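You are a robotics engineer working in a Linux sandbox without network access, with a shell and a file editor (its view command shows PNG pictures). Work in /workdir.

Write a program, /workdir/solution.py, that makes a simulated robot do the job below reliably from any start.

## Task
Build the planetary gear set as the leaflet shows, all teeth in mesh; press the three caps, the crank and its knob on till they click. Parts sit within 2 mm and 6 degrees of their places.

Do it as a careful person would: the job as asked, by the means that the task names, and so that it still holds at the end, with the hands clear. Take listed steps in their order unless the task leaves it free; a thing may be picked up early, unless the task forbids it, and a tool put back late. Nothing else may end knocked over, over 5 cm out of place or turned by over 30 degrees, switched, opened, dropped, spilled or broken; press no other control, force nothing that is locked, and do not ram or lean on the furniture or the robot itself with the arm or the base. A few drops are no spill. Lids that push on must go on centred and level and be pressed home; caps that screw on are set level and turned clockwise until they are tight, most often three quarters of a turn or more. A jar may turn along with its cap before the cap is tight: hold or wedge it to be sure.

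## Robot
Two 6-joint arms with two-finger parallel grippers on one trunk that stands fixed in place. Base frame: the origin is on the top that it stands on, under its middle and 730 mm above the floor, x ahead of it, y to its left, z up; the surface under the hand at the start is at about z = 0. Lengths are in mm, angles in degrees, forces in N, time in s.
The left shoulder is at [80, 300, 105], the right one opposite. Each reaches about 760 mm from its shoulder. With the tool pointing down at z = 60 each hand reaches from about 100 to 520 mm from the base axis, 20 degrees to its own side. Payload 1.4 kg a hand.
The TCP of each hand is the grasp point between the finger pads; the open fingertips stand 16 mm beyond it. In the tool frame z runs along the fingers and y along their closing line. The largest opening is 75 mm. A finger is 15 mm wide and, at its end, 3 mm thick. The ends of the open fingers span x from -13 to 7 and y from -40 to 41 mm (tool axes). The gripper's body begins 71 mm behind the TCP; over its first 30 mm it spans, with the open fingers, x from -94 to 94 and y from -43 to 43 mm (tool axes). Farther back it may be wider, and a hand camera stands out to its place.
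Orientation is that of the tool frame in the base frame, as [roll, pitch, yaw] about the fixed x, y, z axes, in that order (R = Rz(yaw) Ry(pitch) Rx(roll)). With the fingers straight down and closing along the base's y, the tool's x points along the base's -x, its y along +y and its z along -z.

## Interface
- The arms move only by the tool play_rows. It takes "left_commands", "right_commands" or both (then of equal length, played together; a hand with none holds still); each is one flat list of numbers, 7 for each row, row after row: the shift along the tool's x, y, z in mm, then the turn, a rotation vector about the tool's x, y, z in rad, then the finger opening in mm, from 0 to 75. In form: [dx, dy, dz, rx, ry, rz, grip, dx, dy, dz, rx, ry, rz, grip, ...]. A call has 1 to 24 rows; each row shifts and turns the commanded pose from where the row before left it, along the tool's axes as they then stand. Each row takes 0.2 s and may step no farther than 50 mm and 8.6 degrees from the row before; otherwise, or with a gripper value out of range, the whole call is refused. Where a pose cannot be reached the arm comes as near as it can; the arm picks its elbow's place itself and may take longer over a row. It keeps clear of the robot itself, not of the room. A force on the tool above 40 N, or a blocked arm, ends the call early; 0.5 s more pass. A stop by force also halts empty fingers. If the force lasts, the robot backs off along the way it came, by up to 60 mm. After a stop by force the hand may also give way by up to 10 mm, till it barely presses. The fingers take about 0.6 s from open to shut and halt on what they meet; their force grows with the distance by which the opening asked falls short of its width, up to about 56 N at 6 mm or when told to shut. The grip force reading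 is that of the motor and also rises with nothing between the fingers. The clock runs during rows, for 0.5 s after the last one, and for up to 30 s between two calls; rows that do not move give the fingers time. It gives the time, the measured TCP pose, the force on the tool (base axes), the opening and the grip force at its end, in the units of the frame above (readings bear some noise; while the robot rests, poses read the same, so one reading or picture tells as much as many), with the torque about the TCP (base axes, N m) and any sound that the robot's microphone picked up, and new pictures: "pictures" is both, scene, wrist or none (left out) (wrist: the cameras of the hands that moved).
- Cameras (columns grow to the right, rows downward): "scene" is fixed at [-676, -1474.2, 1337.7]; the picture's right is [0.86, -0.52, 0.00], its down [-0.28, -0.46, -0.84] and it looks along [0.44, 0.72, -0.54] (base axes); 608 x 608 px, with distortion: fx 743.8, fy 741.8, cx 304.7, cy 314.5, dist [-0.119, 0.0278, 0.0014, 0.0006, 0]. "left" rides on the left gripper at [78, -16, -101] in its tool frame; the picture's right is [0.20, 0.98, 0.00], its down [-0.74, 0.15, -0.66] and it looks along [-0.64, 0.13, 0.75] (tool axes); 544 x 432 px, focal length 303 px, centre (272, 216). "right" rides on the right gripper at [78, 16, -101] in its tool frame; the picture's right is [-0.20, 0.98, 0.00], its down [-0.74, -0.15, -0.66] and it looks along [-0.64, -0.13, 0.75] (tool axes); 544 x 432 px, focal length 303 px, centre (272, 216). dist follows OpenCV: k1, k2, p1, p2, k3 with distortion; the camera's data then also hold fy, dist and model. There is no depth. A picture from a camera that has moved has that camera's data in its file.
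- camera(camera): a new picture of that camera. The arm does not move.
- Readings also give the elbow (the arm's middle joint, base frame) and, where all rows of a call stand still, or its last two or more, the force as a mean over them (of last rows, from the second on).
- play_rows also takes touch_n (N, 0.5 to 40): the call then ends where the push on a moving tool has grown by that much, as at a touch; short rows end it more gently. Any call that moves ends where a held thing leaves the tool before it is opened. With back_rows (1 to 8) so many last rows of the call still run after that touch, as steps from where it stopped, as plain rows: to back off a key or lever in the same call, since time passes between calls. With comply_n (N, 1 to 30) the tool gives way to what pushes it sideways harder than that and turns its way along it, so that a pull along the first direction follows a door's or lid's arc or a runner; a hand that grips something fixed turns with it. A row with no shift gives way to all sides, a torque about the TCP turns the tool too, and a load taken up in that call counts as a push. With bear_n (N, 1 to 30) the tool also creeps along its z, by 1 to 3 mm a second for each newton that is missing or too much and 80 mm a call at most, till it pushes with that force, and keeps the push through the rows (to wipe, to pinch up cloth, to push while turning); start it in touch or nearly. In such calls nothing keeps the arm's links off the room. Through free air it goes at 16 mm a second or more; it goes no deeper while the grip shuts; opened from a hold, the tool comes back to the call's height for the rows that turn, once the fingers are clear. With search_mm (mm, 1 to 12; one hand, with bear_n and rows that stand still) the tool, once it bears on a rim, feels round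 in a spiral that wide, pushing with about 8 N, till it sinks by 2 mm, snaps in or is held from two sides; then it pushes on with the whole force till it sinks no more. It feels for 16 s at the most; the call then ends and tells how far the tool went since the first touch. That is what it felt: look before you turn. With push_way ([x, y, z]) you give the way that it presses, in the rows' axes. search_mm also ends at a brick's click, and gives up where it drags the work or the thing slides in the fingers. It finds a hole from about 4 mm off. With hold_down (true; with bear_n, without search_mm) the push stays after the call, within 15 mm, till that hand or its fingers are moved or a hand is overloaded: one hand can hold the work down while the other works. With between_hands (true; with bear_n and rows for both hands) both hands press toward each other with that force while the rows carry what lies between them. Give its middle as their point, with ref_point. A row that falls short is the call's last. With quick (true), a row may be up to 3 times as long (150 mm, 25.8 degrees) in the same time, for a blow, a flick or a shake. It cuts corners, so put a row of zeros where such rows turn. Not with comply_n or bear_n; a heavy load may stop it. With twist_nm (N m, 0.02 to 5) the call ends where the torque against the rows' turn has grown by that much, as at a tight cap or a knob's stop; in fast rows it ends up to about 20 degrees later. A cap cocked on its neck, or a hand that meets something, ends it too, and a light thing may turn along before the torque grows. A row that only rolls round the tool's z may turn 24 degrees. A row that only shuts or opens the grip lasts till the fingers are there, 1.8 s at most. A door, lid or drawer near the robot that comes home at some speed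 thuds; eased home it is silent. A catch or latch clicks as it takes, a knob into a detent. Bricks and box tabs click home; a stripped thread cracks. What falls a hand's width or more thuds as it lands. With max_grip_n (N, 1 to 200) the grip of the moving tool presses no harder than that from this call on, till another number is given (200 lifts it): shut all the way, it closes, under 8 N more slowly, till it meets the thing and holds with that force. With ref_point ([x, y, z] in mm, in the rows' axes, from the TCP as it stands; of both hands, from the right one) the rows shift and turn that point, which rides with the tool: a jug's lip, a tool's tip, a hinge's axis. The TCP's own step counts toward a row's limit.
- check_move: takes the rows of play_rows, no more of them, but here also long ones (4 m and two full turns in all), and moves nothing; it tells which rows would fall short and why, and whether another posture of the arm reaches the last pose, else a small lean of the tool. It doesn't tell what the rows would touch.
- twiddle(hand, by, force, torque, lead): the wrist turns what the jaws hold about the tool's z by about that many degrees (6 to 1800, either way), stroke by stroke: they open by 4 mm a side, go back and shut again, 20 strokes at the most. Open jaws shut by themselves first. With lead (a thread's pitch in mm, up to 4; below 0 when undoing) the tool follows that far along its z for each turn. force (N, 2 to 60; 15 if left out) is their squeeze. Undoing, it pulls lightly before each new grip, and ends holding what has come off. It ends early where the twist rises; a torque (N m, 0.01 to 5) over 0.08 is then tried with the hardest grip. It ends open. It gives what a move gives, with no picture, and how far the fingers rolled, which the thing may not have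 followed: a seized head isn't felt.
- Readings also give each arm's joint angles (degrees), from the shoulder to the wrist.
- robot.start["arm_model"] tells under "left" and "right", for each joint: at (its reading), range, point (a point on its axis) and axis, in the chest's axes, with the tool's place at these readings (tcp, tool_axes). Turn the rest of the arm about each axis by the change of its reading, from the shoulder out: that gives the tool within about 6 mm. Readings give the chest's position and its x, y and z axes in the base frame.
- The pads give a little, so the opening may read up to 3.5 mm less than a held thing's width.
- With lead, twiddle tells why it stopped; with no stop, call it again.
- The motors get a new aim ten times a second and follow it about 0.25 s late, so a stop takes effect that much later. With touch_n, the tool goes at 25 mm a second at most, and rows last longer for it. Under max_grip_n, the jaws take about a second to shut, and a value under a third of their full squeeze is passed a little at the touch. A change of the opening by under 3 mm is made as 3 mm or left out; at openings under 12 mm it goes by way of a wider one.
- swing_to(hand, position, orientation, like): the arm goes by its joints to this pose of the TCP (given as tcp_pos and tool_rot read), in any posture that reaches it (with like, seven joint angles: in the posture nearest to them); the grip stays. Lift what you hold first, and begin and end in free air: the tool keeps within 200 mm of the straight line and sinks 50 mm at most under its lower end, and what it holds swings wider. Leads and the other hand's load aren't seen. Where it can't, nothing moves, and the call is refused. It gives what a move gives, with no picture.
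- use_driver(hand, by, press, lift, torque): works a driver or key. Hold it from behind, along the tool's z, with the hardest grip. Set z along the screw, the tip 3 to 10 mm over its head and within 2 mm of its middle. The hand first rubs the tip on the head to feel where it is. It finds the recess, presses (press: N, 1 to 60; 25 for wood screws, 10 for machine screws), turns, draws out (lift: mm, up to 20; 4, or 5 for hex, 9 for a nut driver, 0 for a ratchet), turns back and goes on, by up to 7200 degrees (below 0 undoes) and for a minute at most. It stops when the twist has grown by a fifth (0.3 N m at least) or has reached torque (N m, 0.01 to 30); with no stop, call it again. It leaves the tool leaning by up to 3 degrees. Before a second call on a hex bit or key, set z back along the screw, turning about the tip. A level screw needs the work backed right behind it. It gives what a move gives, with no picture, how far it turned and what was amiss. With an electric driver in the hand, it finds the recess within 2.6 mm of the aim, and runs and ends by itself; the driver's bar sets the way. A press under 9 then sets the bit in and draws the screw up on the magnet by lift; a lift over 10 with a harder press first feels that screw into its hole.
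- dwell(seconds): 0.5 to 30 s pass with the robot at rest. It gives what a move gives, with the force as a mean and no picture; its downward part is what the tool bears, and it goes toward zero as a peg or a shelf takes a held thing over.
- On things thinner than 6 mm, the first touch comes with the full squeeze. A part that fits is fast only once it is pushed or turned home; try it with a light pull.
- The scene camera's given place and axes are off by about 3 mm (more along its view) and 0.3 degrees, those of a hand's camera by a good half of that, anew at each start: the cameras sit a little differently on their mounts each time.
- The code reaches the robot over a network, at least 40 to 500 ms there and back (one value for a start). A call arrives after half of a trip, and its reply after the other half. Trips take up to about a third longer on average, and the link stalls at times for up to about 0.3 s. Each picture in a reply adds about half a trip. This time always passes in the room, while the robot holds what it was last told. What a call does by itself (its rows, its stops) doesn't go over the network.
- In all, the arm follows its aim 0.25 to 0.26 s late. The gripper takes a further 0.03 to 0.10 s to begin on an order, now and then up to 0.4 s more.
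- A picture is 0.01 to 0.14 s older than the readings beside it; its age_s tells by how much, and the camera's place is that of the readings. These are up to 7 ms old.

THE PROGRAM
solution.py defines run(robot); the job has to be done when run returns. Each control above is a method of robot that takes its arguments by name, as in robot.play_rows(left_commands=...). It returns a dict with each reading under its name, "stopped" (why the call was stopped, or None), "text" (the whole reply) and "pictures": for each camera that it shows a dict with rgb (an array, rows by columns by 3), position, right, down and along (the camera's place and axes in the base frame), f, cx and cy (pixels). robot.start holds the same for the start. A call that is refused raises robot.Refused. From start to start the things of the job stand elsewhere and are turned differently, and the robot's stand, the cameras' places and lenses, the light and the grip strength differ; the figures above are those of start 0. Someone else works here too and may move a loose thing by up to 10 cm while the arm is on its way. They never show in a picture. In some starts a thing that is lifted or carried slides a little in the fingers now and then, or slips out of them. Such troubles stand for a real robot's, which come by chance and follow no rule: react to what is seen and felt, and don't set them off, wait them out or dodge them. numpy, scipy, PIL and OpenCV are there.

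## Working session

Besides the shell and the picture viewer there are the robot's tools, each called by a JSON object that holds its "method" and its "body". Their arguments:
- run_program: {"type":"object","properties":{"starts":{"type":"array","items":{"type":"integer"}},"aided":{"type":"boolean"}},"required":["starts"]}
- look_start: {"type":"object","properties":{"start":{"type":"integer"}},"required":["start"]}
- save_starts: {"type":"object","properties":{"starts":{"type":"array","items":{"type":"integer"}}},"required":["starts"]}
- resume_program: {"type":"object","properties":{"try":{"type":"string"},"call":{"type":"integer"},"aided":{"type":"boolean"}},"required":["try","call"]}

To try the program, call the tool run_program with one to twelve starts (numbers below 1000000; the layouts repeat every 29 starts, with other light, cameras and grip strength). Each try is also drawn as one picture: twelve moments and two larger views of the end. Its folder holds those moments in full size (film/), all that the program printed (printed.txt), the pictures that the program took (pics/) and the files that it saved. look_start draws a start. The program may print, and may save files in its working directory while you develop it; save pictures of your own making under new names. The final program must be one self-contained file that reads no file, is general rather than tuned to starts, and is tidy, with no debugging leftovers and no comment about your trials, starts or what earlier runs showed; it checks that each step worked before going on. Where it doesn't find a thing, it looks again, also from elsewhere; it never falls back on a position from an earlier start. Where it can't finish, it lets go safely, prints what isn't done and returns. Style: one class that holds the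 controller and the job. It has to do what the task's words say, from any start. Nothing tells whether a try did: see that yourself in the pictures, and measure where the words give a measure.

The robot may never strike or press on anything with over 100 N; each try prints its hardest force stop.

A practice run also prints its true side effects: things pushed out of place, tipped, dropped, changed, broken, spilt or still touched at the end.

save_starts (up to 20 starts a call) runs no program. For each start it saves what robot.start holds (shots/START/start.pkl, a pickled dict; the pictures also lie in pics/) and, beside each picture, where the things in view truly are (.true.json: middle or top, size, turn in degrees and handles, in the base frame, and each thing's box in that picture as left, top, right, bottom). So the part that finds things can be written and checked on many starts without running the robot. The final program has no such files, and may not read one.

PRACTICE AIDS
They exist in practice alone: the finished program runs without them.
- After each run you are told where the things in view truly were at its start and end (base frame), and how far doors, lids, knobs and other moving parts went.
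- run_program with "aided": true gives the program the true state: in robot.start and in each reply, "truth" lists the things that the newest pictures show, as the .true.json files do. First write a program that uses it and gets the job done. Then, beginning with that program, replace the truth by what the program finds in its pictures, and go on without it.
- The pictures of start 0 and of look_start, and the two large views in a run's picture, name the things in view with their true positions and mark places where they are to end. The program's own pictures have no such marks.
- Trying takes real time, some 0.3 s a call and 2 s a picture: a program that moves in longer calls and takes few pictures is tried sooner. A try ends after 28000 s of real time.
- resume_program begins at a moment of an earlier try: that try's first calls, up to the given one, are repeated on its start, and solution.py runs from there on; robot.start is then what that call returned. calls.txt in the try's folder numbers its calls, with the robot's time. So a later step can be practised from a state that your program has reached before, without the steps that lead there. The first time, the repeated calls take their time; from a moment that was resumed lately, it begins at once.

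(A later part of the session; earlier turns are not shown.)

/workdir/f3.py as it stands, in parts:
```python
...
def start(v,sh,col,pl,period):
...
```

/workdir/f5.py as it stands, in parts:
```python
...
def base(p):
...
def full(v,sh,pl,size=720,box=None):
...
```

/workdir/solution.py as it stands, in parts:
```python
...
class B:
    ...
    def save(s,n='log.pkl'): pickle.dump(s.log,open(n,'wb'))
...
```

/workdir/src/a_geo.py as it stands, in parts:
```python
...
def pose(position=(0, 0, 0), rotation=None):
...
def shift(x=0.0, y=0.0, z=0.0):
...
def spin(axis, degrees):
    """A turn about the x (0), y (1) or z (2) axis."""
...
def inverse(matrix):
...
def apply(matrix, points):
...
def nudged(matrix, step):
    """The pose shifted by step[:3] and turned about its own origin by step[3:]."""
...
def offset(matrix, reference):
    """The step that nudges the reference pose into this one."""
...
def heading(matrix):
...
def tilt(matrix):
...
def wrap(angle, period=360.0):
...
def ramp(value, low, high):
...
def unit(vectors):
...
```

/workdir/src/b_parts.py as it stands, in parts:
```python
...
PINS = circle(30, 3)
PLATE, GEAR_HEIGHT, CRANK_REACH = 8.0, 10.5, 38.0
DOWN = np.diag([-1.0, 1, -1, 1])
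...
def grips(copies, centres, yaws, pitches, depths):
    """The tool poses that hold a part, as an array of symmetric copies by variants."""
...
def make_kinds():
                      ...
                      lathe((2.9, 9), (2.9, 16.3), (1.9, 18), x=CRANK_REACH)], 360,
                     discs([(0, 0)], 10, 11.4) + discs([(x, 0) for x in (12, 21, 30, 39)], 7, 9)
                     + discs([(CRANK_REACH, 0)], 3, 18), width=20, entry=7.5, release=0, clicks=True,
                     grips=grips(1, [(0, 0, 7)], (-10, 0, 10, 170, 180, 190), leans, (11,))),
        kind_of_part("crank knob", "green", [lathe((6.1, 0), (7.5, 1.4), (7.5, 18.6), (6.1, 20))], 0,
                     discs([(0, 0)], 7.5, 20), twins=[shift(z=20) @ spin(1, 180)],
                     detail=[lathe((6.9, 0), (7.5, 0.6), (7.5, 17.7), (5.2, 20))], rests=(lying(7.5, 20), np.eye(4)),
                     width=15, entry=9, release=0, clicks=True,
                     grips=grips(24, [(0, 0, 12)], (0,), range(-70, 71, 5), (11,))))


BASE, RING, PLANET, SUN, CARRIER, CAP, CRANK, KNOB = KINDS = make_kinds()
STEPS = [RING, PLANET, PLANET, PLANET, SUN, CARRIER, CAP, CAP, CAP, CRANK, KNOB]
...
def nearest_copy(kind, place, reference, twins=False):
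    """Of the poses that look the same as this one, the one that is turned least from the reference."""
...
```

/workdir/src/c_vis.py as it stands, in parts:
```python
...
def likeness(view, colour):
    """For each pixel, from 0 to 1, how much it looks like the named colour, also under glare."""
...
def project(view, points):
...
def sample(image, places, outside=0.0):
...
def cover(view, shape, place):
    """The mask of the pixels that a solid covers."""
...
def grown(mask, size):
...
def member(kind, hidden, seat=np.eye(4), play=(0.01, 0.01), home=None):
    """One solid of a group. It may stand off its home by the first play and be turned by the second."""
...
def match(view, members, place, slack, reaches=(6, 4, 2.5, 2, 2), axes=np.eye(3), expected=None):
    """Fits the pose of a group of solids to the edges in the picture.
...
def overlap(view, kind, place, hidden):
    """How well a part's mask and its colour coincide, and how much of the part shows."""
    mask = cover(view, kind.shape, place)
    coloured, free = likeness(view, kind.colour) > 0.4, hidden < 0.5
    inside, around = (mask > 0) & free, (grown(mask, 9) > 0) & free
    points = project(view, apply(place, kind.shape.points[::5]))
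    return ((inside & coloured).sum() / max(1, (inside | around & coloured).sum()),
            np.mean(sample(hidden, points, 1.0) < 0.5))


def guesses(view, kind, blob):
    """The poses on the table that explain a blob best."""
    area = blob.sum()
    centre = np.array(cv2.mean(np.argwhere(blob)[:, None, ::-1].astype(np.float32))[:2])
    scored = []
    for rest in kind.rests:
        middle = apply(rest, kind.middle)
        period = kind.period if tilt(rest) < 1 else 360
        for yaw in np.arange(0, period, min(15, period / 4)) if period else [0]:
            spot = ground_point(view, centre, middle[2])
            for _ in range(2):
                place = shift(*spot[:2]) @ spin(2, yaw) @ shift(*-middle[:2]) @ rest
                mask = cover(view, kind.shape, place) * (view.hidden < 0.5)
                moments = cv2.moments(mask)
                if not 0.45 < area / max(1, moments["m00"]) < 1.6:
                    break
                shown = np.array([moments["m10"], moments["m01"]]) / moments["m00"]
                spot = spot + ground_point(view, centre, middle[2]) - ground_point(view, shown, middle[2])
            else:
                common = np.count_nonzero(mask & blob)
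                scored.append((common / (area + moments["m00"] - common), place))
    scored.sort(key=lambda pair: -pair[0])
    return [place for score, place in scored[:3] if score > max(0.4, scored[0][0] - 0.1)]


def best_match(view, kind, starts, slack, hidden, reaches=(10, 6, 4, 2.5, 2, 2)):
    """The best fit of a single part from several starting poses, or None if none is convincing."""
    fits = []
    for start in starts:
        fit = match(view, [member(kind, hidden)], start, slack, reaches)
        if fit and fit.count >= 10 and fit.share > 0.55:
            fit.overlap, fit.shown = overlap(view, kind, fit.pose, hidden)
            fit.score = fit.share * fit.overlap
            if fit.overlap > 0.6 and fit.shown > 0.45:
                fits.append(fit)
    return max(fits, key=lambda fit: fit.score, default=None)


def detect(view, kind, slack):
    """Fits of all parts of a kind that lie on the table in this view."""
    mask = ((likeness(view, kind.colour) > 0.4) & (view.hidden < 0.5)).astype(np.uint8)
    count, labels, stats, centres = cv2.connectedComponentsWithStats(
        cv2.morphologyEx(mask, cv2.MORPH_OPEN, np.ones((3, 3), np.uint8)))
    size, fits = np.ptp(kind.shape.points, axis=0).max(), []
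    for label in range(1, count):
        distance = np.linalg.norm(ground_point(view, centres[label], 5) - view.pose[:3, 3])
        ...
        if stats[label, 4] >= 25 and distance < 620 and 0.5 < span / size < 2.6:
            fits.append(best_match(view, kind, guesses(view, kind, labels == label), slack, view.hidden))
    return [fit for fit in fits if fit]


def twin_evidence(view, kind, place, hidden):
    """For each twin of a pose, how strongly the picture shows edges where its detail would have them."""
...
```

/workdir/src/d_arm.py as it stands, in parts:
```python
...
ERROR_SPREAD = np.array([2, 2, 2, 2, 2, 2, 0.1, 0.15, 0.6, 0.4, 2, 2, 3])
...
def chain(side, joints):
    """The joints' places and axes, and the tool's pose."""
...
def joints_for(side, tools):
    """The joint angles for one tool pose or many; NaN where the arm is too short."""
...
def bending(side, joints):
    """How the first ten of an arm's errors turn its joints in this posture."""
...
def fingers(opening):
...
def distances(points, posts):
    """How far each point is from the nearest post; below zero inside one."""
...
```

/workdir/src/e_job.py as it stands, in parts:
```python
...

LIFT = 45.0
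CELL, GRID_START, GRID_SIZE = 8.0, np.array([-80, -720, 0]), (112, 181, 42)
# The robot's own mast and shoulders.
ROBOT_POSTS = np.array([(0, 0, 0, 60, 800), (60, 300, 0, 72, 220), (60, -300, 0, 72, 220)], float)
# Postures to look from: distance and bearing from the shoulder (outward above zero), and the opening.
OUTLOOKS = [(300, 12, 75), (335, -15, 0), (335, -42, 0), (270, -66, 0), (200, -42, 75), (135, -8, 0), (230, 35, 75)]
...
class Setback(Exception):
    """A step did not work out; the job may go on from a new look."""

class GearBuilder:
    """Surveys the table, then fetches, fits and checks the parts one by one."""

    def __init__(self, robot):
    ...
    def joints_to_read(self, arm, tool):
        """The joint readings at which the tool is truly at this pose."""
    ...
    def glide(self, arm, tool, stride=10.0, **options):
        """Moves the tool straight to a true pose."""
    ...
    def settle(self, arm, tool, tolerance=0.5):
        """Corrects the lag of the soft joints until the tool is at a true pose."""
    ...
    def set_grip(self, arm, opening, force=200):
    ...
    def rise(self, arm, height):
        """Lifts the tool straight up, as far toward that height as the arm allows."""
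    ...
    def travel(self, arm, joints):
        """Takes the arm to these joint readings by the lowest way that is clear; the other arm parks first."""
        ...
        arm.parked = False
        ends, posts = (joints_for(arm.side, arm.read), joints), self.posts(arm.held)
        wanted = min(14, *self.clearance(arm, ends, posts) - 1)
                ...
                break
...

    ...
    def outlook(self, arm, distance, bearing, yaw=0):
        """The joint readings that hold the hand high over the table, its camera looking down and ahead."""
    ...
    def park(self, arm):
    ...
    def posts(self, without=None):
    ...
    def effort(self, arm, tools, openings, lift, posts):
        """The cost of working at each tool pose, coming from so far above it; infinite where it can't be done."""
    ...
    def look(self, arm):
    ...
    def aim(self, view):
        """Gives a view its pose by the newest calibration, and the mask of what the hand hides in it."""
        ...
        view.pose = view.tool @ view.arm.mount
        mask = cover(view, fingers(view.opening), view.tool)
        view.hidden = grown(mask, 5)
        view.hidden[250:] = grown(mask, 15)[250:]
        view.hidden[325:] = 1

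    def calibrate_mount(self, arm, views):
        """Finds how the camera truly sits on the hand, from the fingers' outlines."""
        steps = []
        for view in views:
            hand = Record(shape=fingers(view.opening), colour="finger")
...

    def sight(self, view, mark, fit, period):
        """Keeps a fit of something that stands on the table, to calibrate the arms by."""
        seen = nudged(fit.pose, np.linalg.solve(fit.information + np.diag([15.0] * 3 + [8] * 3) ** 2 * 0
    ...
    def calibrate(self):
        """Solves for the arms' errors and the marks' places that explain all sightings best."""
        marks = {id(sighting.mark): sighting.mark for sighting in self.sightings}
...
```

View /workdir/v/a.png

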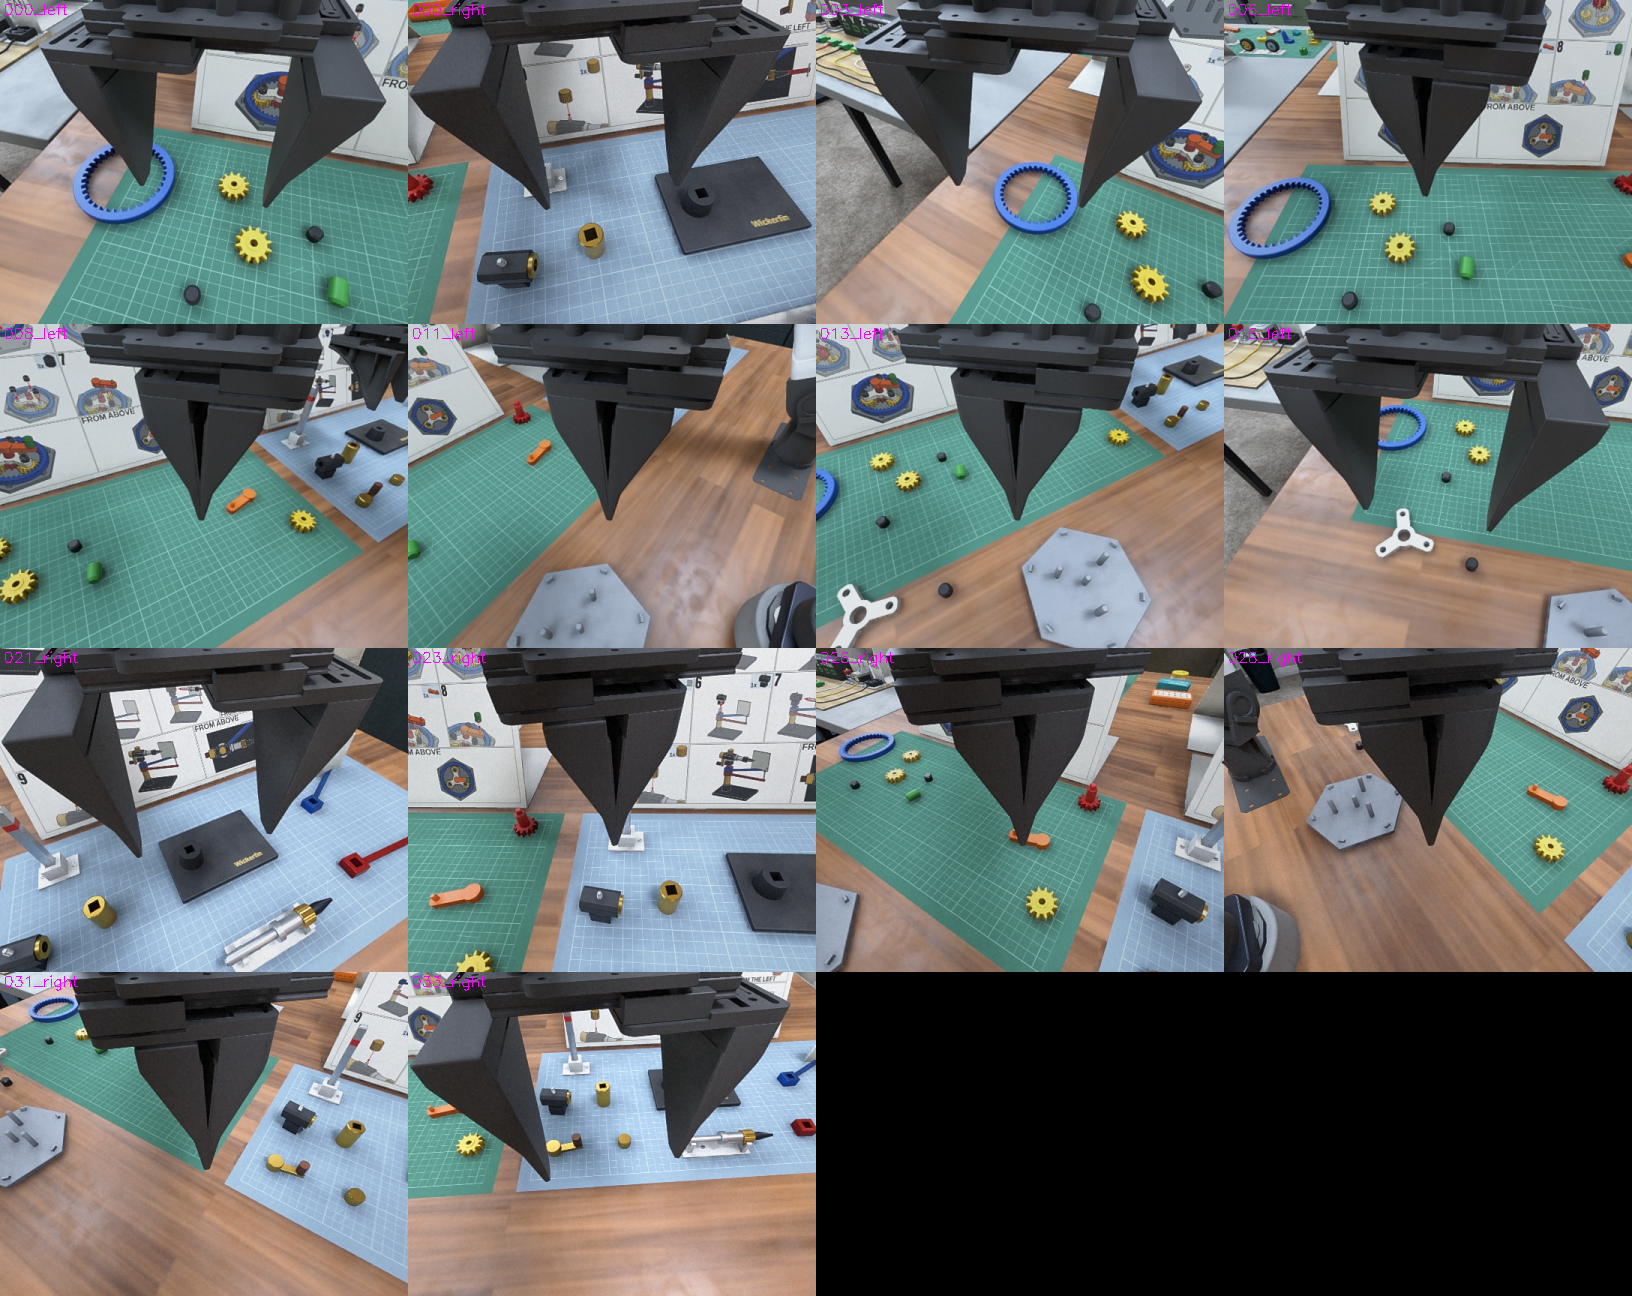

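View /workdir/start0/pics/000_scene.png

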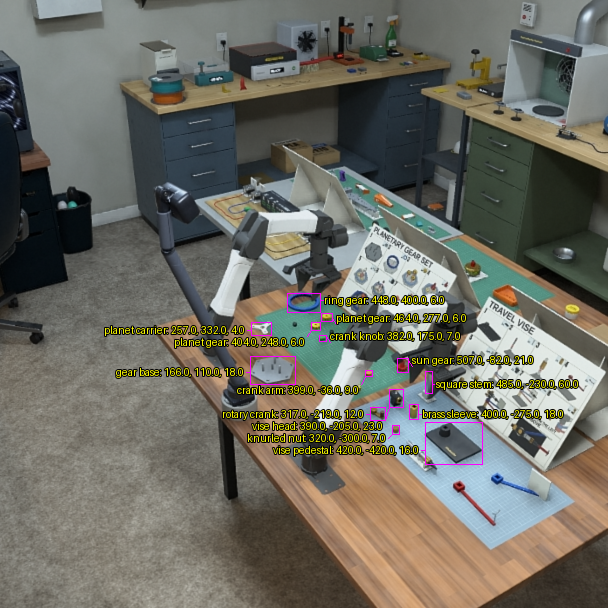

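```bash
cd /workdir && python - <<'EOF'
import re
s=open('src/e_job.py').read()
s=s[:s.index('    def sight(self')]
s=s.replace('''        mask = cover(view, fingers(view.opening), view.tool)
        view.hidden = grown(mask, 5)
        view.hidden[250:] = grown(mask, 15)[250:]
        view.hidden[325:] = 1
''','''        mask = cover(view, fingers(view.opening), view.tool)
        view.hand = grown(mask, 5)
        view.hand[250:] = grown(mask, 15)[250:]
        view.hand[325:] = 1
        view.hidden = view.hand
        if view.arm.held:
            load = cover(view, view.arm.held.kind.shape, view.tool @ view.arm.in_hand)
            view.hidden = np.maximum(view.hand, grown(load, 5))
''')
s=s.replace("ends, posts = (joints_for(arm.side, arm.read), joints), self.posts(arm.held)","ends, posts = (joints_for(arm.side, arm.read), joints), np.vstack([self.posts(arm.held), LOW_AIR])")
s=s.replace('''# Postures to look from''','''LOW_AIR = (0, 0, 0, 2000, 32)
# How far a part may be from where it is expected: before the calibration, after it, and in a close look.
ROUGH, FAIR, FINE = (20, 20, 12, 3, 3, 15), (8, 8, 3, 1.2, 1.2, 15), (4, 4, 0.4, 0.25, 0.25, 8)
# Postures to look from''')
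open('src/e_job.py','w').write(s)
s=open('src/b_parts.py').read()
s=s.replace("range(-70, 71, 5)","range(-90, 91, 5)")
s=s.rstrip('\n')+'''


def at_rest(kind, place):
    """The nearest pose in which a part lies flat on the table."""
    axis = place[:3, 2]
    if abs(axis[2]) > 0.7:
        level = spin(2, heading(place)) @ spin(0, 180 * (axis[2] < 0))
    else:
        level = spin(2, math.degrees(math.atan2(axis[1], axis[0]))) @ spin(1, 90)
    x, y, _ = apply(place, kind.middle) - apply(level, kind.middle)
    return shift(x, y, -apply(level, kind.shape.points)[:, 2].min()) @ level


def copies(kind, place):
    """All poses in which a part does the same as in this one."""
    return np.array([place @ spin(2, 360 * k / len(kind.grips)) for k in range(len(kind.grips))])


def middle_of(part):
    return apply(part.pose, part.kind.middle)


'''
open('src/b_parts.py','w').write(s)
s=open('src/c_vis.py').read()
s=s.replace('''def guesses(view''','''def on_table(view, kind, place):
    """How much of what surrounds a part in the picture is green mat or bare wood."""
    mask = cover(view, kind.shape, place)
    around = (grown(mask, 19) > grown(mask, 7)) & (view.hidden < 0.5)
    return np.maximum(likeness(view, "mat"), likeness(view, "wood"))[around].sum() / max(1, around.sum())


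def shows(view, kind, place):
    """How much of a part would show in the picture."""
    return np.mean(sample(view.hidden, project(view, apply(place, kind.shape.points[::5])), 1.0) < 0.5)


def guesses(view''')
s=s.replace('''    """How well a part's mask and its colour coincide, and how much of the part shows."""''','''    """How well a part's mask and its colour coincide."""''')
s=s.replace('''    points = project(view, apply(place, kind.shape.points[::5]))
    return ((inside & coloured).sum() / max(1, (inside | around & coloured).sum()),
            np.mean(sample(hidden, points, 1.0) < 0.5))
''','''    return (inside & coloured).sum() / max(1, (inside | around & coloured).sum())
''')
s=s.replace('''def best_match(view, kind, starts, slack, hidden, reaches=(10, 6, 4, 2.5, 2, 2)):''','''def best_match(view, kind, starts, slack, reaches=(10, 6, 4, 2.5, 2, 2)):''')
s=s.replace('''        fit = match(view, [member(kind, hidden)], start, slack, reaches)
        if fit and fit.count >= 10 and fit.share > 0.55:
            fit.overlap, fit.shown = overlap(view, kind, fit.pose, hidden)
            fit.score = fit.share * fit.overlap
            if fit.overlap > 0.6 and fit.shown > 0.45:
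                fits.append(fit)
''','''        fit = match(view, [member(kind, view.hidden)], start, slack, reaches)
        if fit and fit.count >= 10 and fit.share > 0.55 and shows(view, kind, fit.pose) > 0.4:
            common = overlap(view, kind, fit.pose, view.hidden)
            fit.score = fit.share * common
            if common > 0.6:
                fits.append(fit)
            if fit.score > 0.8:
                break
''')
s=s.replace("labels == label), slack, view.hidden))","labels == label), slack))")
open('src/c_vis.py','w').write(s)
EOF
cat > src/f_see.py <<'EOF'
    def sight(self, view, part, fit):
        """Keeps a fit of something that stands on the table, to calibrate the arms by."""
        seen = nudged(fit.pose, np.linalg.solve(fit.information + np.diag(np.repeat([15.0, 8], 3) ** -2), fit.pull))
        part.mark = part.mark or Record(pose=at_rest(part.kind, fit.pose))
        lever = np.eye(6)
        lever[:3, 3:] = np.radians(np.cross(np.eye(3), seen[:3, 3] - view.tool[:3, 3] - [0, 0, 150])).T
        noise = lever @ np.diag([0.4, 0.4, 0.4, 0.15, 0.15, 0.15]) ** 2 @ lever.T
        noise += np.diag([0, 0, 0, 0.2, 0.2, 0.2 if part.kind.period > 30 else 100]) ** 2
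        self.sightings.append(Record(
            arm=view.arm, joints=view.joints, bending=bending(view.arm.side, view.joints), mark=part.mark,
            relative=inverse(view.pose) @ nearest_copy(part.kind, seen, part.mark.pose, twins=True),
            information=np.linalg.solve(np.eye(6) + fit.information @ noise, fit.information)))

    def calibrate(self, softnesses=(400, 40, 12)):
        """Solves for the arms' errors and the marks' places that explain all sightings best."""
        marks = {id(sighting.mark): sighting.mark for sighting in self.sightings}
        count = len(ERROR_SPREAD)
        columns = {key: 2 * count + 3 * index + np.arange(3) for index, key in enumerate(marks)}
        for softness in softnesses:
            stiffness = np.r_[np.tile(ERROR_SPREAD ** -2.0, 2), np.full(3 * len(marks), 1e-3)]
            normal = np.diag(stiffness)
            right = -stiffness * np.r_[self.arms[0].errors, self.arms[1].errors, np.zeros(3 * len(marks))]
            for sighting in self.sightings:
                arm = sighting.arm
                places, axes, tool = chain(arm.side, sighting.joints + sighting.bending @ arm.errors[:10])
                seen = tool @ arm.mount @ sighting.relative
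                twists = np.c_[np.radians(np.cross(axes, seen[:3, 3] - places)), axes].T
                slopes = np.c_[twists @ sighting.bending, np.eye(6)[:, :3], -np.eye(6)[:, [0, 1, 5]]]
                miss = offset(sighting.mark.pose, shift(*arm.errors[10:]) @ seen)
                weight = sighting.information / (1 + miss @ sighting.information @ miss / softness)
                index = np.r_[count * (arm is self.arms[1]) + np.arange(count), columns[id(sighting.mark)]]
                normal[np.ix_(index, index)] += slopes.T @ weight @ slopes
                right[index] += slopes.T @ weight @ miss
            step = np.linalg.solve(normal, right)
            for arm, change in zip(self.arms, step[:2 * count].reshape(2, -1)):
                arm.errors = arm.errors + change
            for key, mark in marks.items():
                x, y, yaw = step[columns[key]]
                mark.pose = nudged(mark.pose, np.array([x, y, 0, 0, 0, yaw]))

    @staticmethod
    def likeliest_twin(view, part, place, hidden):
        """Adds what this view tells of a part's detail; gives the turn that all views so far ask for."""
        if not part.kind.detail:
            return np.eye(4)
        part.evidence = part.evidence + twin_evidence(view, part.kind, place, hidden)
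        best = int(np.argmax(part.evidence))
        part.evidence = np.roll(part.evidence, -best)
        return part.kind.twins[best]

    # ------------------------------------------------------------ surveying

    def survey(self):
        """Looks over the table with both hands, each time from other places, and lists what lies there."""
        views, aside = [], wrap(13.0 * self.surveys, 30)
        for arm in self.arms:
            for distance, bearing, opening in OUTLOOKS:
                arm.grip = arm.grip if arm.held else opening
                self.travel(arm, self.outlook(arm, distance, bearing + aside, 2 * aside))
                views.append(self.look(arm))
            if not self.surveys:
                self.calibrate_mount(arm, views[-len(OUTLOOKS):])
        arm.parked = self.arms[0].parked = True
        self.surveys += 1
        self.loose = [arm.held for arm in self.arms if arm.held]
        wanted = [BASE] * (not self.fitted) + STEPS[len(self.fitted):]
        for kind in (BASE, RING, CARRIER, SUN, CRANK, PLANET, CAP, KNOB):
            count = sum(other is kind for other in wanted) - sum(part.kind is kind for part in self.loose)
            if count:
                self.loose += self.gather(views, kind, count)
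        for view in views:
            self.aim(view)
        if self.fitted:
            for view in sorted(views, key=lambda view: -shows(view, BASE, self.base.pose)):
                if self.follow_set(view, FAIR) or self.search_set(view):
                    break
        else:
            self.base = next((part for part in self.loose if part.kind is BASE), None)
            self.loose = [part for part in self.loose if part is not self.base]
        for part in self.loose + [self.base] * (self.base is not None and not self.fitted):
            if part.mark:
                part.pose = nearest_copy(part.kind, part.mark.pose, part.pose, twins=True)
        self.map_room(views)

    def gather(self, views, kind, count):
        """The likeliest parts of a kind in these views, up to the count; each find betters the calibration."""
        parts, gate = [], 70 if kind.period >= 10 and kind is not PLANET else 22
        for view in views:
            self.aim(view)
            known = len(self.sightings)
            for fit in detect(view, kind, ROUGH):
                found = Record(kind=kind, pose=at_rest(kind, fit.pose), mark=None, score=0.0,
                               evidence=np.zeros(len(kind.twins)))
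                if self.fitted and math.dist(middle_of(found)[:2], self.base.pose[:2, 3]) < 65:
                    continue
                part = min(parts, key=lambda part: math.dist(middle_of(part), middle_of(found)), default=None)
                if part is None or math.dist(middle_of(part), middle_of(found)) > gate:
                    part = found
                    parts.append(part)
                grounded = on_table(view, kind, fit.pose)
                part.score += fit.score ** 2 * (0.08 + grounded)
                seen = nearest_copy(kind, fit.pose, part.pose, twins=True)
                part.pose = part.pose @ self.likeliest_twin(view, part, seen, view.hidden)
                if grounded > 0.6 and fit.score > 0.55 and tilt(fit.pose) < 30:
                    self.sight(view, part, fit)
            if len(self.sightings) > known:
                self.calibrate()
                for part in parts:
                    if part.mark:
                        part.pose = nearest_copy(kind, part.mark.pose, part.pose, twins=True)
        return sorted(parts, key=lambda part: -part.score)[:count]

    def map_room(self, views):
        """Maps how far each point is from what is not the job's: the leaflets behind the mat, and all else.

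        Wherever no view shows mat or wood, something may stand that rises as steeply as a leaflet.
        """
        cells = np.moveaxis(np.indices(GRID_SIZE[:2] + (1,)), 0, -1)[:, :, 0] * CELL + GRID_START
        mat, wood = np.zeros((2,) + GRID_SIZE[:2])
        for view in views:
            spots = project(view, cells)
            shown = (sample(view.hidden, spots, 1.0) < 0.1) & (apply(inverse(view.pose), cells)[..., 2] > 50)
            for seen, colour in ((mat, "mat"), (wood, "wood")):
                np.maximum(seen, shown * sample(cv2.blur(likeness(view, colour), (5, 5)), spots), out=seen)
        labels = ndimage.label(ndimage.binary_opening(mat > 0.6, iterations=2))[0]
        green = labels == np.argmax(np.bincount(labels.ravel())[1:], axis=0) + 1 if labels.any() else labels == 0
        x = cells[..., 0]
        far = np.percentile((x * green).max(axis=0)[green.any(axis=0)], 60)
        own = distances(cells, self.posts() * [1, 1, 1, 1, 0] + [0, 0, 0, 0, 100]) < 16
        free = ndimage.binary_opening((mat + wood > 0.6) | own | (x < 170), iterations=2, border_value=1)
        heights = np.maximum(np.minimum(2.1 * CELL * ndimage.distance_transform_edt(~free), 135),
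                             np.minimum(2.1 * (x - far), 280) * ~free)
        self.room = CELL * ndimage.distance_transform_edt(np.arange(1, GRID_SIZE[2] + 1) * CELL > heights[..., None])

    # ------------------------------------------------------------ close looks

    def inspect(self, arm):
        """Takes a picture and brings up to date the load, the calibration, the set and the loose parts in it."""
        view = self.look(arm)
        if arm.held:
            self.follow_load(view)
        parts = [part for part in self.loose if part is not arm.held and shows(view, part.kind, part.pose) > 0.3
                 and math.dist(middle_of(part), view.pose[:3, 3]) < 330]
        fits = [(part, self.follow_part(view, part)) for part in parts]
        if shows(view, BASE, self.base.pose) > 0.2:
            fits.append((self.base, self.follow_set(view, FAIR)))
        fits = [(part, fit) for part, fit in fits if fit]
        for part, fit in fits:
            if part.mark and math.dist(part.mark.pose[:2, 3], fit.pose[:2, 3]) > 12:
                part.mark = None
            if tilt(fit.pose) < 30:
                self.sight(view, part, fit)
        before = view.pose
        self.calibrate((40, 12))
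        self.aim(view)
        view.seen = []
        for part, fit in fits:
            place = view.pose @ inverse(before) @ fit.pose
            part.pose = at_rest(part.kind, place)
            if self.follow_set(view, FINE) if part is self.base else self.fix_part(view, part, place):
                view.seen.append(part)
        return view

    def follow_part(self, view, part):
        """The fit of a loose part near where it was last seen."""
        turns = (0, 1 / 3, -1 / 3) if 0 < part.kind.period <= 30 else (0,)
        return best_match(view, part.kind, [part.pose @ spin(2, part.kind.period * share) for share in turns], FAIR)

    def fix_part(self, view, part, place):
        """Takes a loose part's pose from a close fit that starts at this place."""
        fit = match(view, [member(part.kind, view.hidden)], place, FINE, (2.5, 2, 2), expected=part.pose)
        if fit:
            part.pose = at_rest(part.kind, fit.pose @ self.likeliest_twin(view, part, fit.pose, view.hidden))
        return fit

    def members(self, view, place):
        """The base and the parts on it, each with the mask of what may hide it."""
        group, hidden = [], view.hidden
        for part in self.fitted[::-1]:
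            play = (0.4 if part.kind is RING else 0.2, 3.0 if part.kind.period else 0.01)
            group.insert(0, member(part.kind, hidden, part.seat, play, part.home[:2, 3]))
            hidden = np.maximum(hidden, grown(cover(view, part.kind.shape, place @ part.seat), 3))
        return [member(BASE, hidden)] + group

    def match_set(self, view, start, slack):
        """The fit of the base with all that is on it, if it convinces."""
        group = self.members(view, start)
        fit = match(view, group, start, slack, (2.5, 2, 2) if slack is FINE else (12, 8, 5, 3, 2, 2))
        if fit and fit.count > 60 and fit.share > 0.5 and group[0].share > 0.45:
            fit.group = group
            return fit
        return None

    def follow_set(self, view, slack):
        """Takes the pose of the base, and how its parts are turned, from this view."""
        fit = self.match_set(view, self.base.pose, slack)
        if fit and slack is FINE:
            for part, one in zip(self.fitted, fit.group[1:]):
                if one.count > 20 and one.share > 0.55:
                    part.seat = one.seat
                    part.seat = part.seat @ self.likeliest_twin(view, part, fit.pose @ part.seat, one.hidden)
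        if fit:
            self.base.pose = fit.pose if slack is FINE else at_rest(BASE, fit.pose)
        if fit and slack is FINE and len(self.fitted) < 2:
            self.base.pose = fit.pose @ self.likeliest_twin(view, self.base, fit.pose, view.hidden)
        return fit

    def search_set(self, view):
        """Looks for the set all over this view, in case it has been moved."""
        starts = [pose(found.pose[:3, 3] * [1, 1, 0]) @ spin(2, heading(self.base.pose) + angle)
                  for found in detect(view, RING if self.fitted else BASE, ROUGH) for angle in range(-50, 61, 10)]
        fits = [fit for fit in (self.match_set(view, start, FAIR) for start in starts) if fit]
        if fits:
            best = max(fits, key=lambda fit: fit.count - abs(wrap(heading(fit.pose) - heading(self.base.pose))) / 3)
            self.base.pose, self.base.mark = at_rest(BASE, best.pose), None
            self.base.evidence = 0 * self.base.evidence
        return bool(fits)

    def follow_load(self, view):
        """Measures how the held part sits in the fingers; it may have slid or swung in them."""
        arm, kind = view.arm, view.arm.held.kind
        pads = view.tool @ shift(z=10)
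        seat, best = inverse(pads) @ view.tool @ arm.in_hand, None
        slips = [np.eye(4)] + [shift(x, 0, z) @ spin(1, swing) for x, z in ((0, 0), (0, 4), (4, 0), (-4, 0))
                               for swing in (0, 12, -12)]
        for index, slip in enumerate(slips):
            slack = (1.0, 0.4, 0.4, 0.7, 1.5, 2.5) if not index else (3, 0.5, 3, 1.5, 8, 5)
            fit = match(view, [member(kind, view.hand, seat)], pads @ slip, slack, axes=pads[:3, :3])
            if fit and fit.count >= 8:
                fit.score = fit.share * overlap(view, kind, fit.pose @ seat, view.hand)
                if best is None or fit.score > best.score + 0.08:
                    best = fit
            if best and best.score > 0.6:
                break
        if not best or best.score < 0.25:
            raise Setback(f"the {kind.name} does not show in the fingers")
        place = best.pose @ seat
        arm.in_hand = inverse(view.tool) @ place @ self.likeliest_twin(view, arm.held, place, view.hand)
        self.aim(view)

EOF
cat > src/g_do.py <<'EOF'
    # ------------------------------------------------------------ planning

    def seats(self, kind):
        """Where the next part of this kind may sit, in the base's axes."""
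        def on_base(wanted):
            return [part.seat for part in self.fitted if part.kind is wanted]

        pins = [pin for pin in PINS if all(math.dist(pin, seat[:2, 3]) > 10 for seat in on_base(kind))]
        if kind is PLANET:
            return [shift(*pin, PLATE) @ spin(2, 15 + 3 * wrap(heading(on_base(RING)[0]), 10)) for pin in pins]
        if kind is SUN:
            phases = [np.exp(12j * math.radians(15 - heading(seat))) for seat in on_base(PLANET)]
            return [shift(z=PLATE) @ spin(2, np.angle(sum(phases), deg=True) / 12)]
        if kind is CAP:
            return [shift(*pin, 27.6) for pin in pins]
        if kind is CRANK:
            ways = heading(on_base(SUN)[0]) + np.arange(0, 360, 90)
            return [shift(z=41.5) @ spin(2, min(ways, key=lambda way: abs(wrap(way + 90, 120))))]
        if kind is KNOB:
            return [on_base(CRANK)[0] @ shift(CRANK_REACH, 0, 9)]
        return [shift(z=PLATE if kind is RING else 20)]

    def hover(self, seat):
        """How high over a seat a part clears all that stands on the base."""
        tops = [apply(part.seat, part.kind.shape.points)[:, 2].max() for part in self.fitted]
        return max([36.0] + tops) + 15 - seat[2, 3]

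    def table_effort(self, arm, part, tools):
        width = part.kind.width
        return self.effort(arm, tools, (width, width + GAPE), LIFT, self.posts(part))

    def seat_effort(self, arm, part, seat, tools):
        """The cost of fitting a part with these tool poses; a flat line of sight tells little of its place."""
        kind, tools = part.kind, shift(z=part.kind.release) @ tools
        flatness = -tools[..., 2, :3] @ unit(arm.mount[:3, 3])
        return (self.effort(arm, tools, (kind.width, kind.width + SLACKEN), self.hover(seat) - kind.release,
                            self.posts(part)) + (np.maximum(flatness + 0.7, 0) / 0.17) ** 2)

    def free_rests(self, part):
        """Poses on free spots of the table where a part could be put down, as an array of spots by turns."""
        kind = part.kind
        spots = np.array([(x, y, 40) for x in range(200, 441, 40) for y in range(-240, 361, 60)], float)
        radius = np.linalg.norm((kind.shape.points - kind.middle)[:, :2], axis=1).max()
        room = np.minimum(distances(spots * [1, 1, 0], self.posts(part)),
                          self.room[tuple(((spots - GRID_START) / CELL).astype(int).T)]) - radius
        spots = spots[np.argsort(-np.minimum(room, 60) + np.hypot(*(spots[:, :2] - [300, 0]).T) / 20)[:14]]
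        rests = [at_rest(kind, part.pose)] + [rest for rest in kind.rests if abs(tilt(rest) - tilt(part.pose)) > 45]
        turned = [spin(2, yaw) @ shift(*-apply(rest, kind.middle)[:2]) @ rest for rest in rests[:1]
                  for yaw in range(0, 360 if 45 < tilt(rest) < 135 else max(kind.period, 1), 30)]
        return np.array([shift(x, y) @ np.array(turned) for x, y, _ in spots])

    def plan(self, kind):
        """Chooses the part, the arm and the grip; and a place to put it down, if no one grip will do."""
        parts = [part for part in self.loose if part.kind is kind]
        if not parts or not self.base:
            raise Lost(f"the {kind.name if self.base else 'base'} is not to be seen")
        takes = np.array([[self.table_effort(arm, part, part.pose @ kind.grips) for arm in self.arms]
                          for part in parts]) + np.array([2 * ramp(part.score, 0.5, 0) for part in parts])[:, None, None, None]
        gives = np.array([np.min([self.seat_effort(arm, parts[0], seat, self.base.pose @ seat @ kind.grips)
                                  for seat in self.seats(kind)], axis=(0, 1)) for arm in self.arms])
        onward, rests = gives, None
        if (takes + gives[:, None]).min() > takes.min() + gives.min() + RELAY_COST or takes.min() == np.inf:
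            part = parts[np.argmin(takes.min(axis=(1, 2, 3)))]
            rests = self.free_rests(part)
            stops = np.array([np.concatenate([self.table_effort(arm, part, spot[:, None, None] @ kind.grips)
                                              for spot in rests]).min(axis=1) for arm in self.arms])
            for _ in range(2):
                relays = stops + RELAY_COST + (stops + onward[:, None]).min(axis=(0, 2))[:, None]
                onward = np.minimum(gives, relays.min(axis=1))
        total = takes + onward[:, None]
        which, hand, copy, variant = np.unravel_index(np.argmin(total), total.shape)
        if total.min() == np.inf:
            raise Lost(f"no hand can take the {kind.name} to its place")
        direct = gives[hand, variant] <= onward[hand, variant]
        rest = None if direct else rests.reshape(-1, 4, 4)[np.argmin(relays[hand, :, variant])]
        return parts[which], self.arms[hand], kind.grips[copy, variant], rest

    # ------------------------------------------------------------ picking and putting down

    def find(self, arm, part):
        """Looks for a loose part under the hand; tells how far it lies from where it was expected."""
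        expected = part.pose
        view = self.inspect(arm)
        if not any(part is other for other in view.seen):
            others = [middle_of(other) for other in self.loose + self.fitted if other is not part]
            places = [at_rest(part.kind, fit.pose) for fit in detect(view, part.kind, FAIR)]
            places = [place for place in places
                      if all(math.dist(apply(place, part.kind.middle), other) > 12 for other in others)
                      and math.dist(place[:2, 3], self.base.pose[:2, 3]) > 60]
            if not places:
                raise Lost(f"the {part.kind.name} is no longer there")
            place = min(places, key=lambda place: math.dist(place[:3, 3], expected[:3, 3]))
            part.pose, part.mark = nearest_copy(part.kind, place, expected, twins=True), None
            if math.dist(place[:3, 3], expected[:3, 3]) > 25:
                part.evidence = 0 * part.evidence
        step = offset(nearest_copy(part.kind, part.pose, expected) if not part.kind.period else part.pose, expected)
        return np.linalg.norm(step * [1, 1, 1, 0.6, 0.6, 0.6])

    def pick(self, arm, part, grip):
        """Takes a loose part; tells False if it lies otherwise than planned, so that a new plan is due."""
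        kind = part.kind
        arm.grip = kind.width + GAPE
        self.travel(arm, self.joints_to_read(arm, shift(z=LIFT) @ part.pose @ grip))
        for height in (LIFT, 14, 0):
            planned = part.pose
            if height < LIFT:
                self.descend(arm, shift(z=height) @ part.pose @ grip)
            try:
                moved = self.find(arm, part)
            except Lost:
                self.rise(arm, LIFT - height)
                raise
            if not kind.period and tilt(part.pose) < 45:
                part.pose = nearest_copy(kind, part.pose, planned)
            if moved > (20, 8, 4)[(LIFT, 14, 0).index(height)]:
                self.rise(arm, LIFT - height)
                return False
        self.settle(arm, part.pose @ grip, 0.7)
        self.set_grip(arm, 0, GRIP_FORCE)
        if not -4.5 < arm.opening - kind.width < 2:
            self.set_grip(arm, kind.width + GAPE)
            self.rise(arm, LIFT)
            raise Setback(f"the fingers did not close on the {kind.name}")
        step = offset(inverse(self.tool(arm)) @ part.pose @ grip, np.eye(4)) * [1, 0, 1, 0, 1, 0]
        arm.held, arm.in_hand, part.mark = part, nudged(np.eye(4), step) @ inverse(grip), None
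        self.rise(arm, LIFT)
        self.check_hold(arm)
        self.inspect(arm)
        return True

    def descend(self, arm, tool):
        """Goes down to a true pose, with a care for anything in the way."""
        self.settle(arm, shift(z=self.tool(arm)[2, 3] - tool[2, 3]) @ tool, 1.2)
        if self.glide(arm, shift(z=2) @ tool, 5, touch_n=TOUCH):
            raise Setback(f"something is in the way of the {arm.name} hand")
        self.settle(arm, tool, 0.8)

    def check_hold(self, arm):
        part = arm.held
        if arm.opening < part.kind.width - 5:
            arm.held = None
            self.loose = [other for other in self.loose if other is not part]
            raise Lost(f"the {part.kind.name} slipped out of the fingers")

    def let_go(self, arm, lift):
        part, arm.held = arm.held, None
        part.pose = self.tool(arm) @ arm.in_hand
        self.set_grip(arm, part.kind.width + SLACKEN)
        self.rise(arm, lift)

    def put_down(self, arm, rests):
        """Puts the held part on the table, in the easiest of these poses."""
        part = arm.held
        tools = np.concatenate([copies(part.kind, rest) for rest in rests]) @ inverse(arm.in_hand)
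        costs = self.table_effort(arm, part, tools)
        if costs.min() == np.inf:
            raise Setback(f"the {part.kind.name} cannot be put down there")
        tool = tools[np.argmin(costs)]
        self.travel(arm, self.joints_to_read(arm, shift(z=LIFT) @ tool))
        self.check_hold(arm)
        self.inspect(arm)
        self.descend(arm, shift(z=3) @ tool)
        self.glide(arm, shift(z=-0.5) @ tool, touch_n=TOUCH)
        self.let_go(arm, LIFT)
        part.pose = at_rest(part.kind, part.pose)

    # ------------------------------------------------------------ fitting

    def choose_seat(self, arm):
        """The seat, in the base's axes, that the held part gets to most easily."""
        part = arm.held
        options = [(cost, copy) for seat in self.seats(part.kind) for cost, copy in zip(
            self.seat_effort(arm, part, seat, self.base.pose @ copies(part.kind, seat) @ inverse(arm.in_hand)),
            copies(part.kind, seat))]
        cost, seat = min(options, key=lambda option: option[0])
        if cost == np.inf:
            raise Awkward(f"the {part.kind.name} cannot be fitted as it is held")
        return seat

    def over(self, arm, seat, height):
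        """The tool pose that holds the load so high over its seat."""
        return shift(z=height) @ self.base.pose @ seat @ inverse(arm.in_hand)

    def view_set(self, arm):
        view = self.inspect(arm)
        if not any(part is self.base for part in view.seen):
            raise Moved("the set has been moved") if self.search_set(view) else Lost("the set is not to be seen")
        return view

    def line_up(self, arm):
        """Brings the held part just over the place where it starts to fit; gives its seat."""
        kind = arm.held.kind
        for _ in range(4):
            seat = self.choose_seat(arm)
            self.travel(arm, self.joints_to_read(arm, self.over(arm, seat, self.hover(seat))))
            self.check_hold(arm)
            self.view_set(arm)
            seat = self.choose_seat(arm) if self.astray(arm, seat) > 15 else self.nearest_seat(kind, seat)
            if self.astray(arm, seat) < 15:
                break
        else:
            raise Setback(f"the {kind.name} does not come over its place")
        self.descend(arm, self.over(arm, seat, kind.entry + 3.5))
        for _ in range(4):
            self.view_set(arm)
            seat = self.nearest_seat(kind, seat)
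            astray = self.astray(arm, seat)
            self.settle(arm, self.over(arm, seat, kind.entry + 2.5), 0.35)
            if astray < 1.2:
                return seat
        raise Setback(f"the {kind.name} does not line up")

    def nearest_seat(self, kind, seat):
        options = np.concatenate([copies(kind, other) for other in self.seats(kind)])
        return min(options, key=lambda option: np.linalg.norm(offset(option, seat)))

    def astray(self, arm, seat):
        step = offset(self.tool(arm) @ arm.in_hand, self.base.pose @ seat)
        return np.linalg.norm(step * [1, 1, 0, 0.4, 0.4, 0.4])

    def height_over(self, arm, seat):
        return (self.tool(arm) @ arm.in_hand - self.base.pose @ seat)[2, 3]

    def lower(self, arm, seat, end):
        """Lowers the held part onto its seat in short steps; tells the height at which it ends."""
        height = self.height_over(arm, seat)
        while height > end + 0.8:
            wanted = max(end, height - 5)
            stopped = self.glide(arm, self.over(arm, seat, wanted), 2.5, touch_n=TOUCH)
            before, height = height, self.height_over(arm, seat)
            if stopped or before - height < 0.3 * (before - wanted):
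                break
        return height

    def press(self, arm, force):
        """Pushes straight down; tells whether something clicked."""
        down = -self.tool(arm)[2, :3]
        self.play(arm, [arm.read] * 12, bear_n=force, push_way=down.tolist())
        return "click" in self.reply["text"].lower()

    def fit_in(self, arm):
        """Puts the held part on its seat, lets go and checks how it sits."""
        part, kind = arm.held, arm.held.kind
        seat = self.line_up(arm)
        height = self.lower(arm, seat, kind.release)
        self.base.mark = None
        if height > kind.entry - 2.5:
            self.rise(arm, self.hover(seat) - height)
            raise Setback(f"the {kind.name} did not go on")
        part.clicked = kind.clicks and self.press(arm, 25)
        self.let_go(arm, self.hover(seat) - self.height_over(arm, seat) - 5)
        self.loose = [other for other in self.loose if other is not part]
        part.seat = part.home = seat
        self.fitted.append(part)
        self.check_seat(arm, part)

    def check_seat(self, arm, part):
        view = self.view_set(arm)
        seat = self.base.pose @ part.seat
        fits = [match(view, [member(part.kind, view.hidden)], shift(z=height) @ seat, (0.3, 0.3, 6, 1.5, 1.5, 8),
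                      expected=seat) for height in np.arange(0, part.kind.entry + 3, 4)]
        fit = max((fit for fit in fits if fit), key=lambda fit: fit.count, default=None)
        return fit and np.r_[offset(fit.pose, seat), fit.share, fit.count]

    # ------------------------------------------------------------ the whole job

    def next_step(self):
        """Does what comes next for the part whose turn it is."""
        arm = next((arm for arm in self.arms if arm.held), None)
        if arm is None:
            part, arm, grip, rest = self.plan(STEPS[len(self.fitted)])
            if not self.pick(arm, part, grip):
                return
            if rest is not None:
                self.put_down(arm, [rest])
                return
        try:
            self.fit_in(arm)
        except Awkward:
            self.put_down(arm, self.free_rests(arm.held).reshape(-1, 4, 4))

    def build(self):
        tries, lost = 0, True
        while len(self.fitted) < len(STEPS) and tries < 8:
            done = len(self.fitted)
            try:
                if lost:
                    self.survey()
                lost = False
                self.next_step()
            except Setback as setback:
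                print(f"Setback: {setback}")
                lost = lost or isinstance(setback, Lost)
            tries = 0 if len(self.fitted) > done else tries + 1
        for arm in self.arms:
            self.park(arm)


def run(robot):
    GearBuilder(robot).build()
EOF
python - <<'EOF'
s=open('/workdir/src/e_job.py').read()
s=s.replace('LIFT = 45.0\n','''LIFT, GAPE, SLACKEN = 45.0, 14.0, 6.0
GRIP_FORCE, TOUCH, RELAY_COST = 40, 14, 6
''')
s=s.replace('''class GearBuilder:''','''class Lost(Setback):
    """Something has to be looked for all over the table."""


class Moved(Setback):
    """Something is elsewhere now."""


class Awkward(Setback):
    """The part has to be gripped anew."""


class GearBuilder:''')
open('/workdir/src/e_job.py','w').write(s)
EOF
cat > wrap.py <<'EOF'


# ======== dev wrapper ========
import pickle,time,traceback,sys,os
np.set_printoptions(precision=2,suppress=True,linewidth=200)
G=GearBuilder
class Proxy:
    def __init__(s,r): s.r=r; s.start=r.start; s.Refused=r.Refused; s.log=[{k:v for k,v in r.start.items() if k!='pictures'}]; s.n=0; s.t=0; s.verbose=1
    def __getattr__(s,name):
        def f(**k):
            rep=getattr(s.r,name)(**k); s.n+=1; s.t=rep.get('clock',s.t)
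            s.log.append(dict({a:b for a,b in rep.items() if a!='pictures'},_name=name,_args=k))
            if name=='play_rows':
                h='left' if 'left_commands' in k else 'right'
                extra=[l for l in rep['text'].split('\n') if ':' not in l or not l.startswith(('left','right','chest','clock'))]
                extra=[l for l in extra if l.strip()]
                if 'touch_n' in k or 'bear_n' in k or extra:
                    say('     ',[a for a in k if 'comm' not in a],len(k[h+'_commands'])//7,'z',rep[h+'_tcp_pos'][2],'F',rep[h+'_wrist_force'],'o',rep[h+'_opening'],rep['stopped'] or '',' | '.join(extra)[:330])
            return rep
        return f
P=None; OUT=None
def say(*a): print(f'[{P.n} {P.t:.0f}]',*a,file=OUT,flush=True)
def fp(m): return f'({m[0,3]:.1f},{m[1,3]:.1f},{m[2,3]:.1f} h{heading(m):.1f} t{tilt(m):.1f})'
def ft(m): return f'({m[0,3]:.0f},{m[1,3]:.0f},{m[2,3]:.0f} yaw{heading(m@DOWN):.0f} pitch{math.degrees(math.asin(-m[2,0])):.0f})'
def hook(name,before=None,after=None):
    f=getattr(G,name)
    def g(self,*a,**k):
        if before: before(self,*a,**k)
        r=f(self,*a,**k)
        if after: after(self,r,*a,**k)
        return r
    setattr(G,name,g)
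def a_survey(s,r):
    say('SURVEY',s.surveys,'sightings',len(s.sightings),'cpu',round(time.process_time()))
    for p in [s.base]*(s.base is not None)+s.loose: say('   ',p.kind.name,fp(p.pose),round(p.score,2),p.evidence if p.kind.detail else '')
    for a in s.arms: say('   ',a.name,a.errors,offset(a.mount,a.given_mount))
    np.save(f'room{s.surveys}.npy',(s.room<=0).sum(2).astype('u1'))
hook('survey',after=a_survey)
hook('plan',after=lambda s,r,k: say('PLAN',k.name,fp(r[0].pose),r[1].name,ft(r[0].pose@r[2]),'rest',None if r[3] is None else fp(r[3]),'cpu',round(time.process_time())))
hook('find',after=lambda s,r,a,p: say('  find',fp(p.pose),'moved %.1f'%r,p.evidence if p.kind.detail else ''))
def b_load(s,v): s._ih=v.arm.in_hand
hook('follow_load',b_load,lambda s,r,v: say('  load',offset(v.arm.in_hand@inverse(s._ih)@shift(z=10),shift(z=10)),'o',v.arm.opening,v.arm.held.evidence if v.arm.held.kind.detail else ''))
hook('follow_set',after=lambda s,r,v,sl: (sl is FINE or not r) and s.base and math.dist(v.tool[:2,3],s.base.pose[:2,3])<90 and say('  set',fp(s.base.pose),r and ' '.join(f'{o.share:.2f}/{o.count}' for o in r.group),[round(heading(p.seat),1) for p in s.fitted if p.kind.period],s.base.evidence if len(s.fitted)<2 else ''))
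hook('line_up',after=lambda s,r,a: say('  lined',fp(r),ft(s.tool(a)),offset(s.tool(a)@a.in_hand,s.base.pose@r)))
hook('lower',after=lambda s,r,a,seat,e: say('  lowered %.1f'%r,offset(s.tool(a)@a.in_hand,s.base.pose@seat)))
hook('check_seat',after=lambda s,r,a,p: say('SEAT',p.kind.name,r,getattr(p,'clicked',None)))
real_run=run
def run(robot):
    global P,OUT,print
    P=Proxy(robot); OUT=open('dev.txt','w'); import builtins
    def print(*a,**k):
        builtins.print(*a,**k)
        if 'file' not in k: builtins.print(f'[{P.n}] >>',*a,file=OUT,flush=True)
    try: real_run(P)
    except Exception: print(traceback.format_exc()[-900:])
    finally:
        say('END cpu',round(time.process_time()))
        if not hasattr(robot,'replay'): pickle.dump(P.log,open('log.pkl','wb'))
EOF
cat > mk.sh <<'EOF'
cd /workdir; cat src/a_geo.py src/b_parts.py src/c_vis.py src/d_arm.py src/e_job.py src/f_see.py src/g_do.py > clean.py
if [ "$1" = final ]; then cp clean.py solution.py; else cat clean.py wrap.py $1 > solution.py; fi; python -m py_compile solution.py
EOF
sh mk.sh; head -c 900 runs/010_start29/pics/003_left.json; head -5 runs/010_start29/calls.txt | cut -c1-200
```

```text
{"position": [274.1, 341.8, 253.0], "right": [-0.4438, 0.8959, -0.0169], "down": [0.6252, 0.3231, 0.7104], "along": [0.642, 0.3047, -0.7035], "f": 302.6, "cx": 272.0, "cy": 216.0, "age_s": 0.031}1 1.1 s play_rows
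2 3.0 s play_rows
3 3.4 s camera
4 5.9 s play_rows
5 6.3 s camera
```

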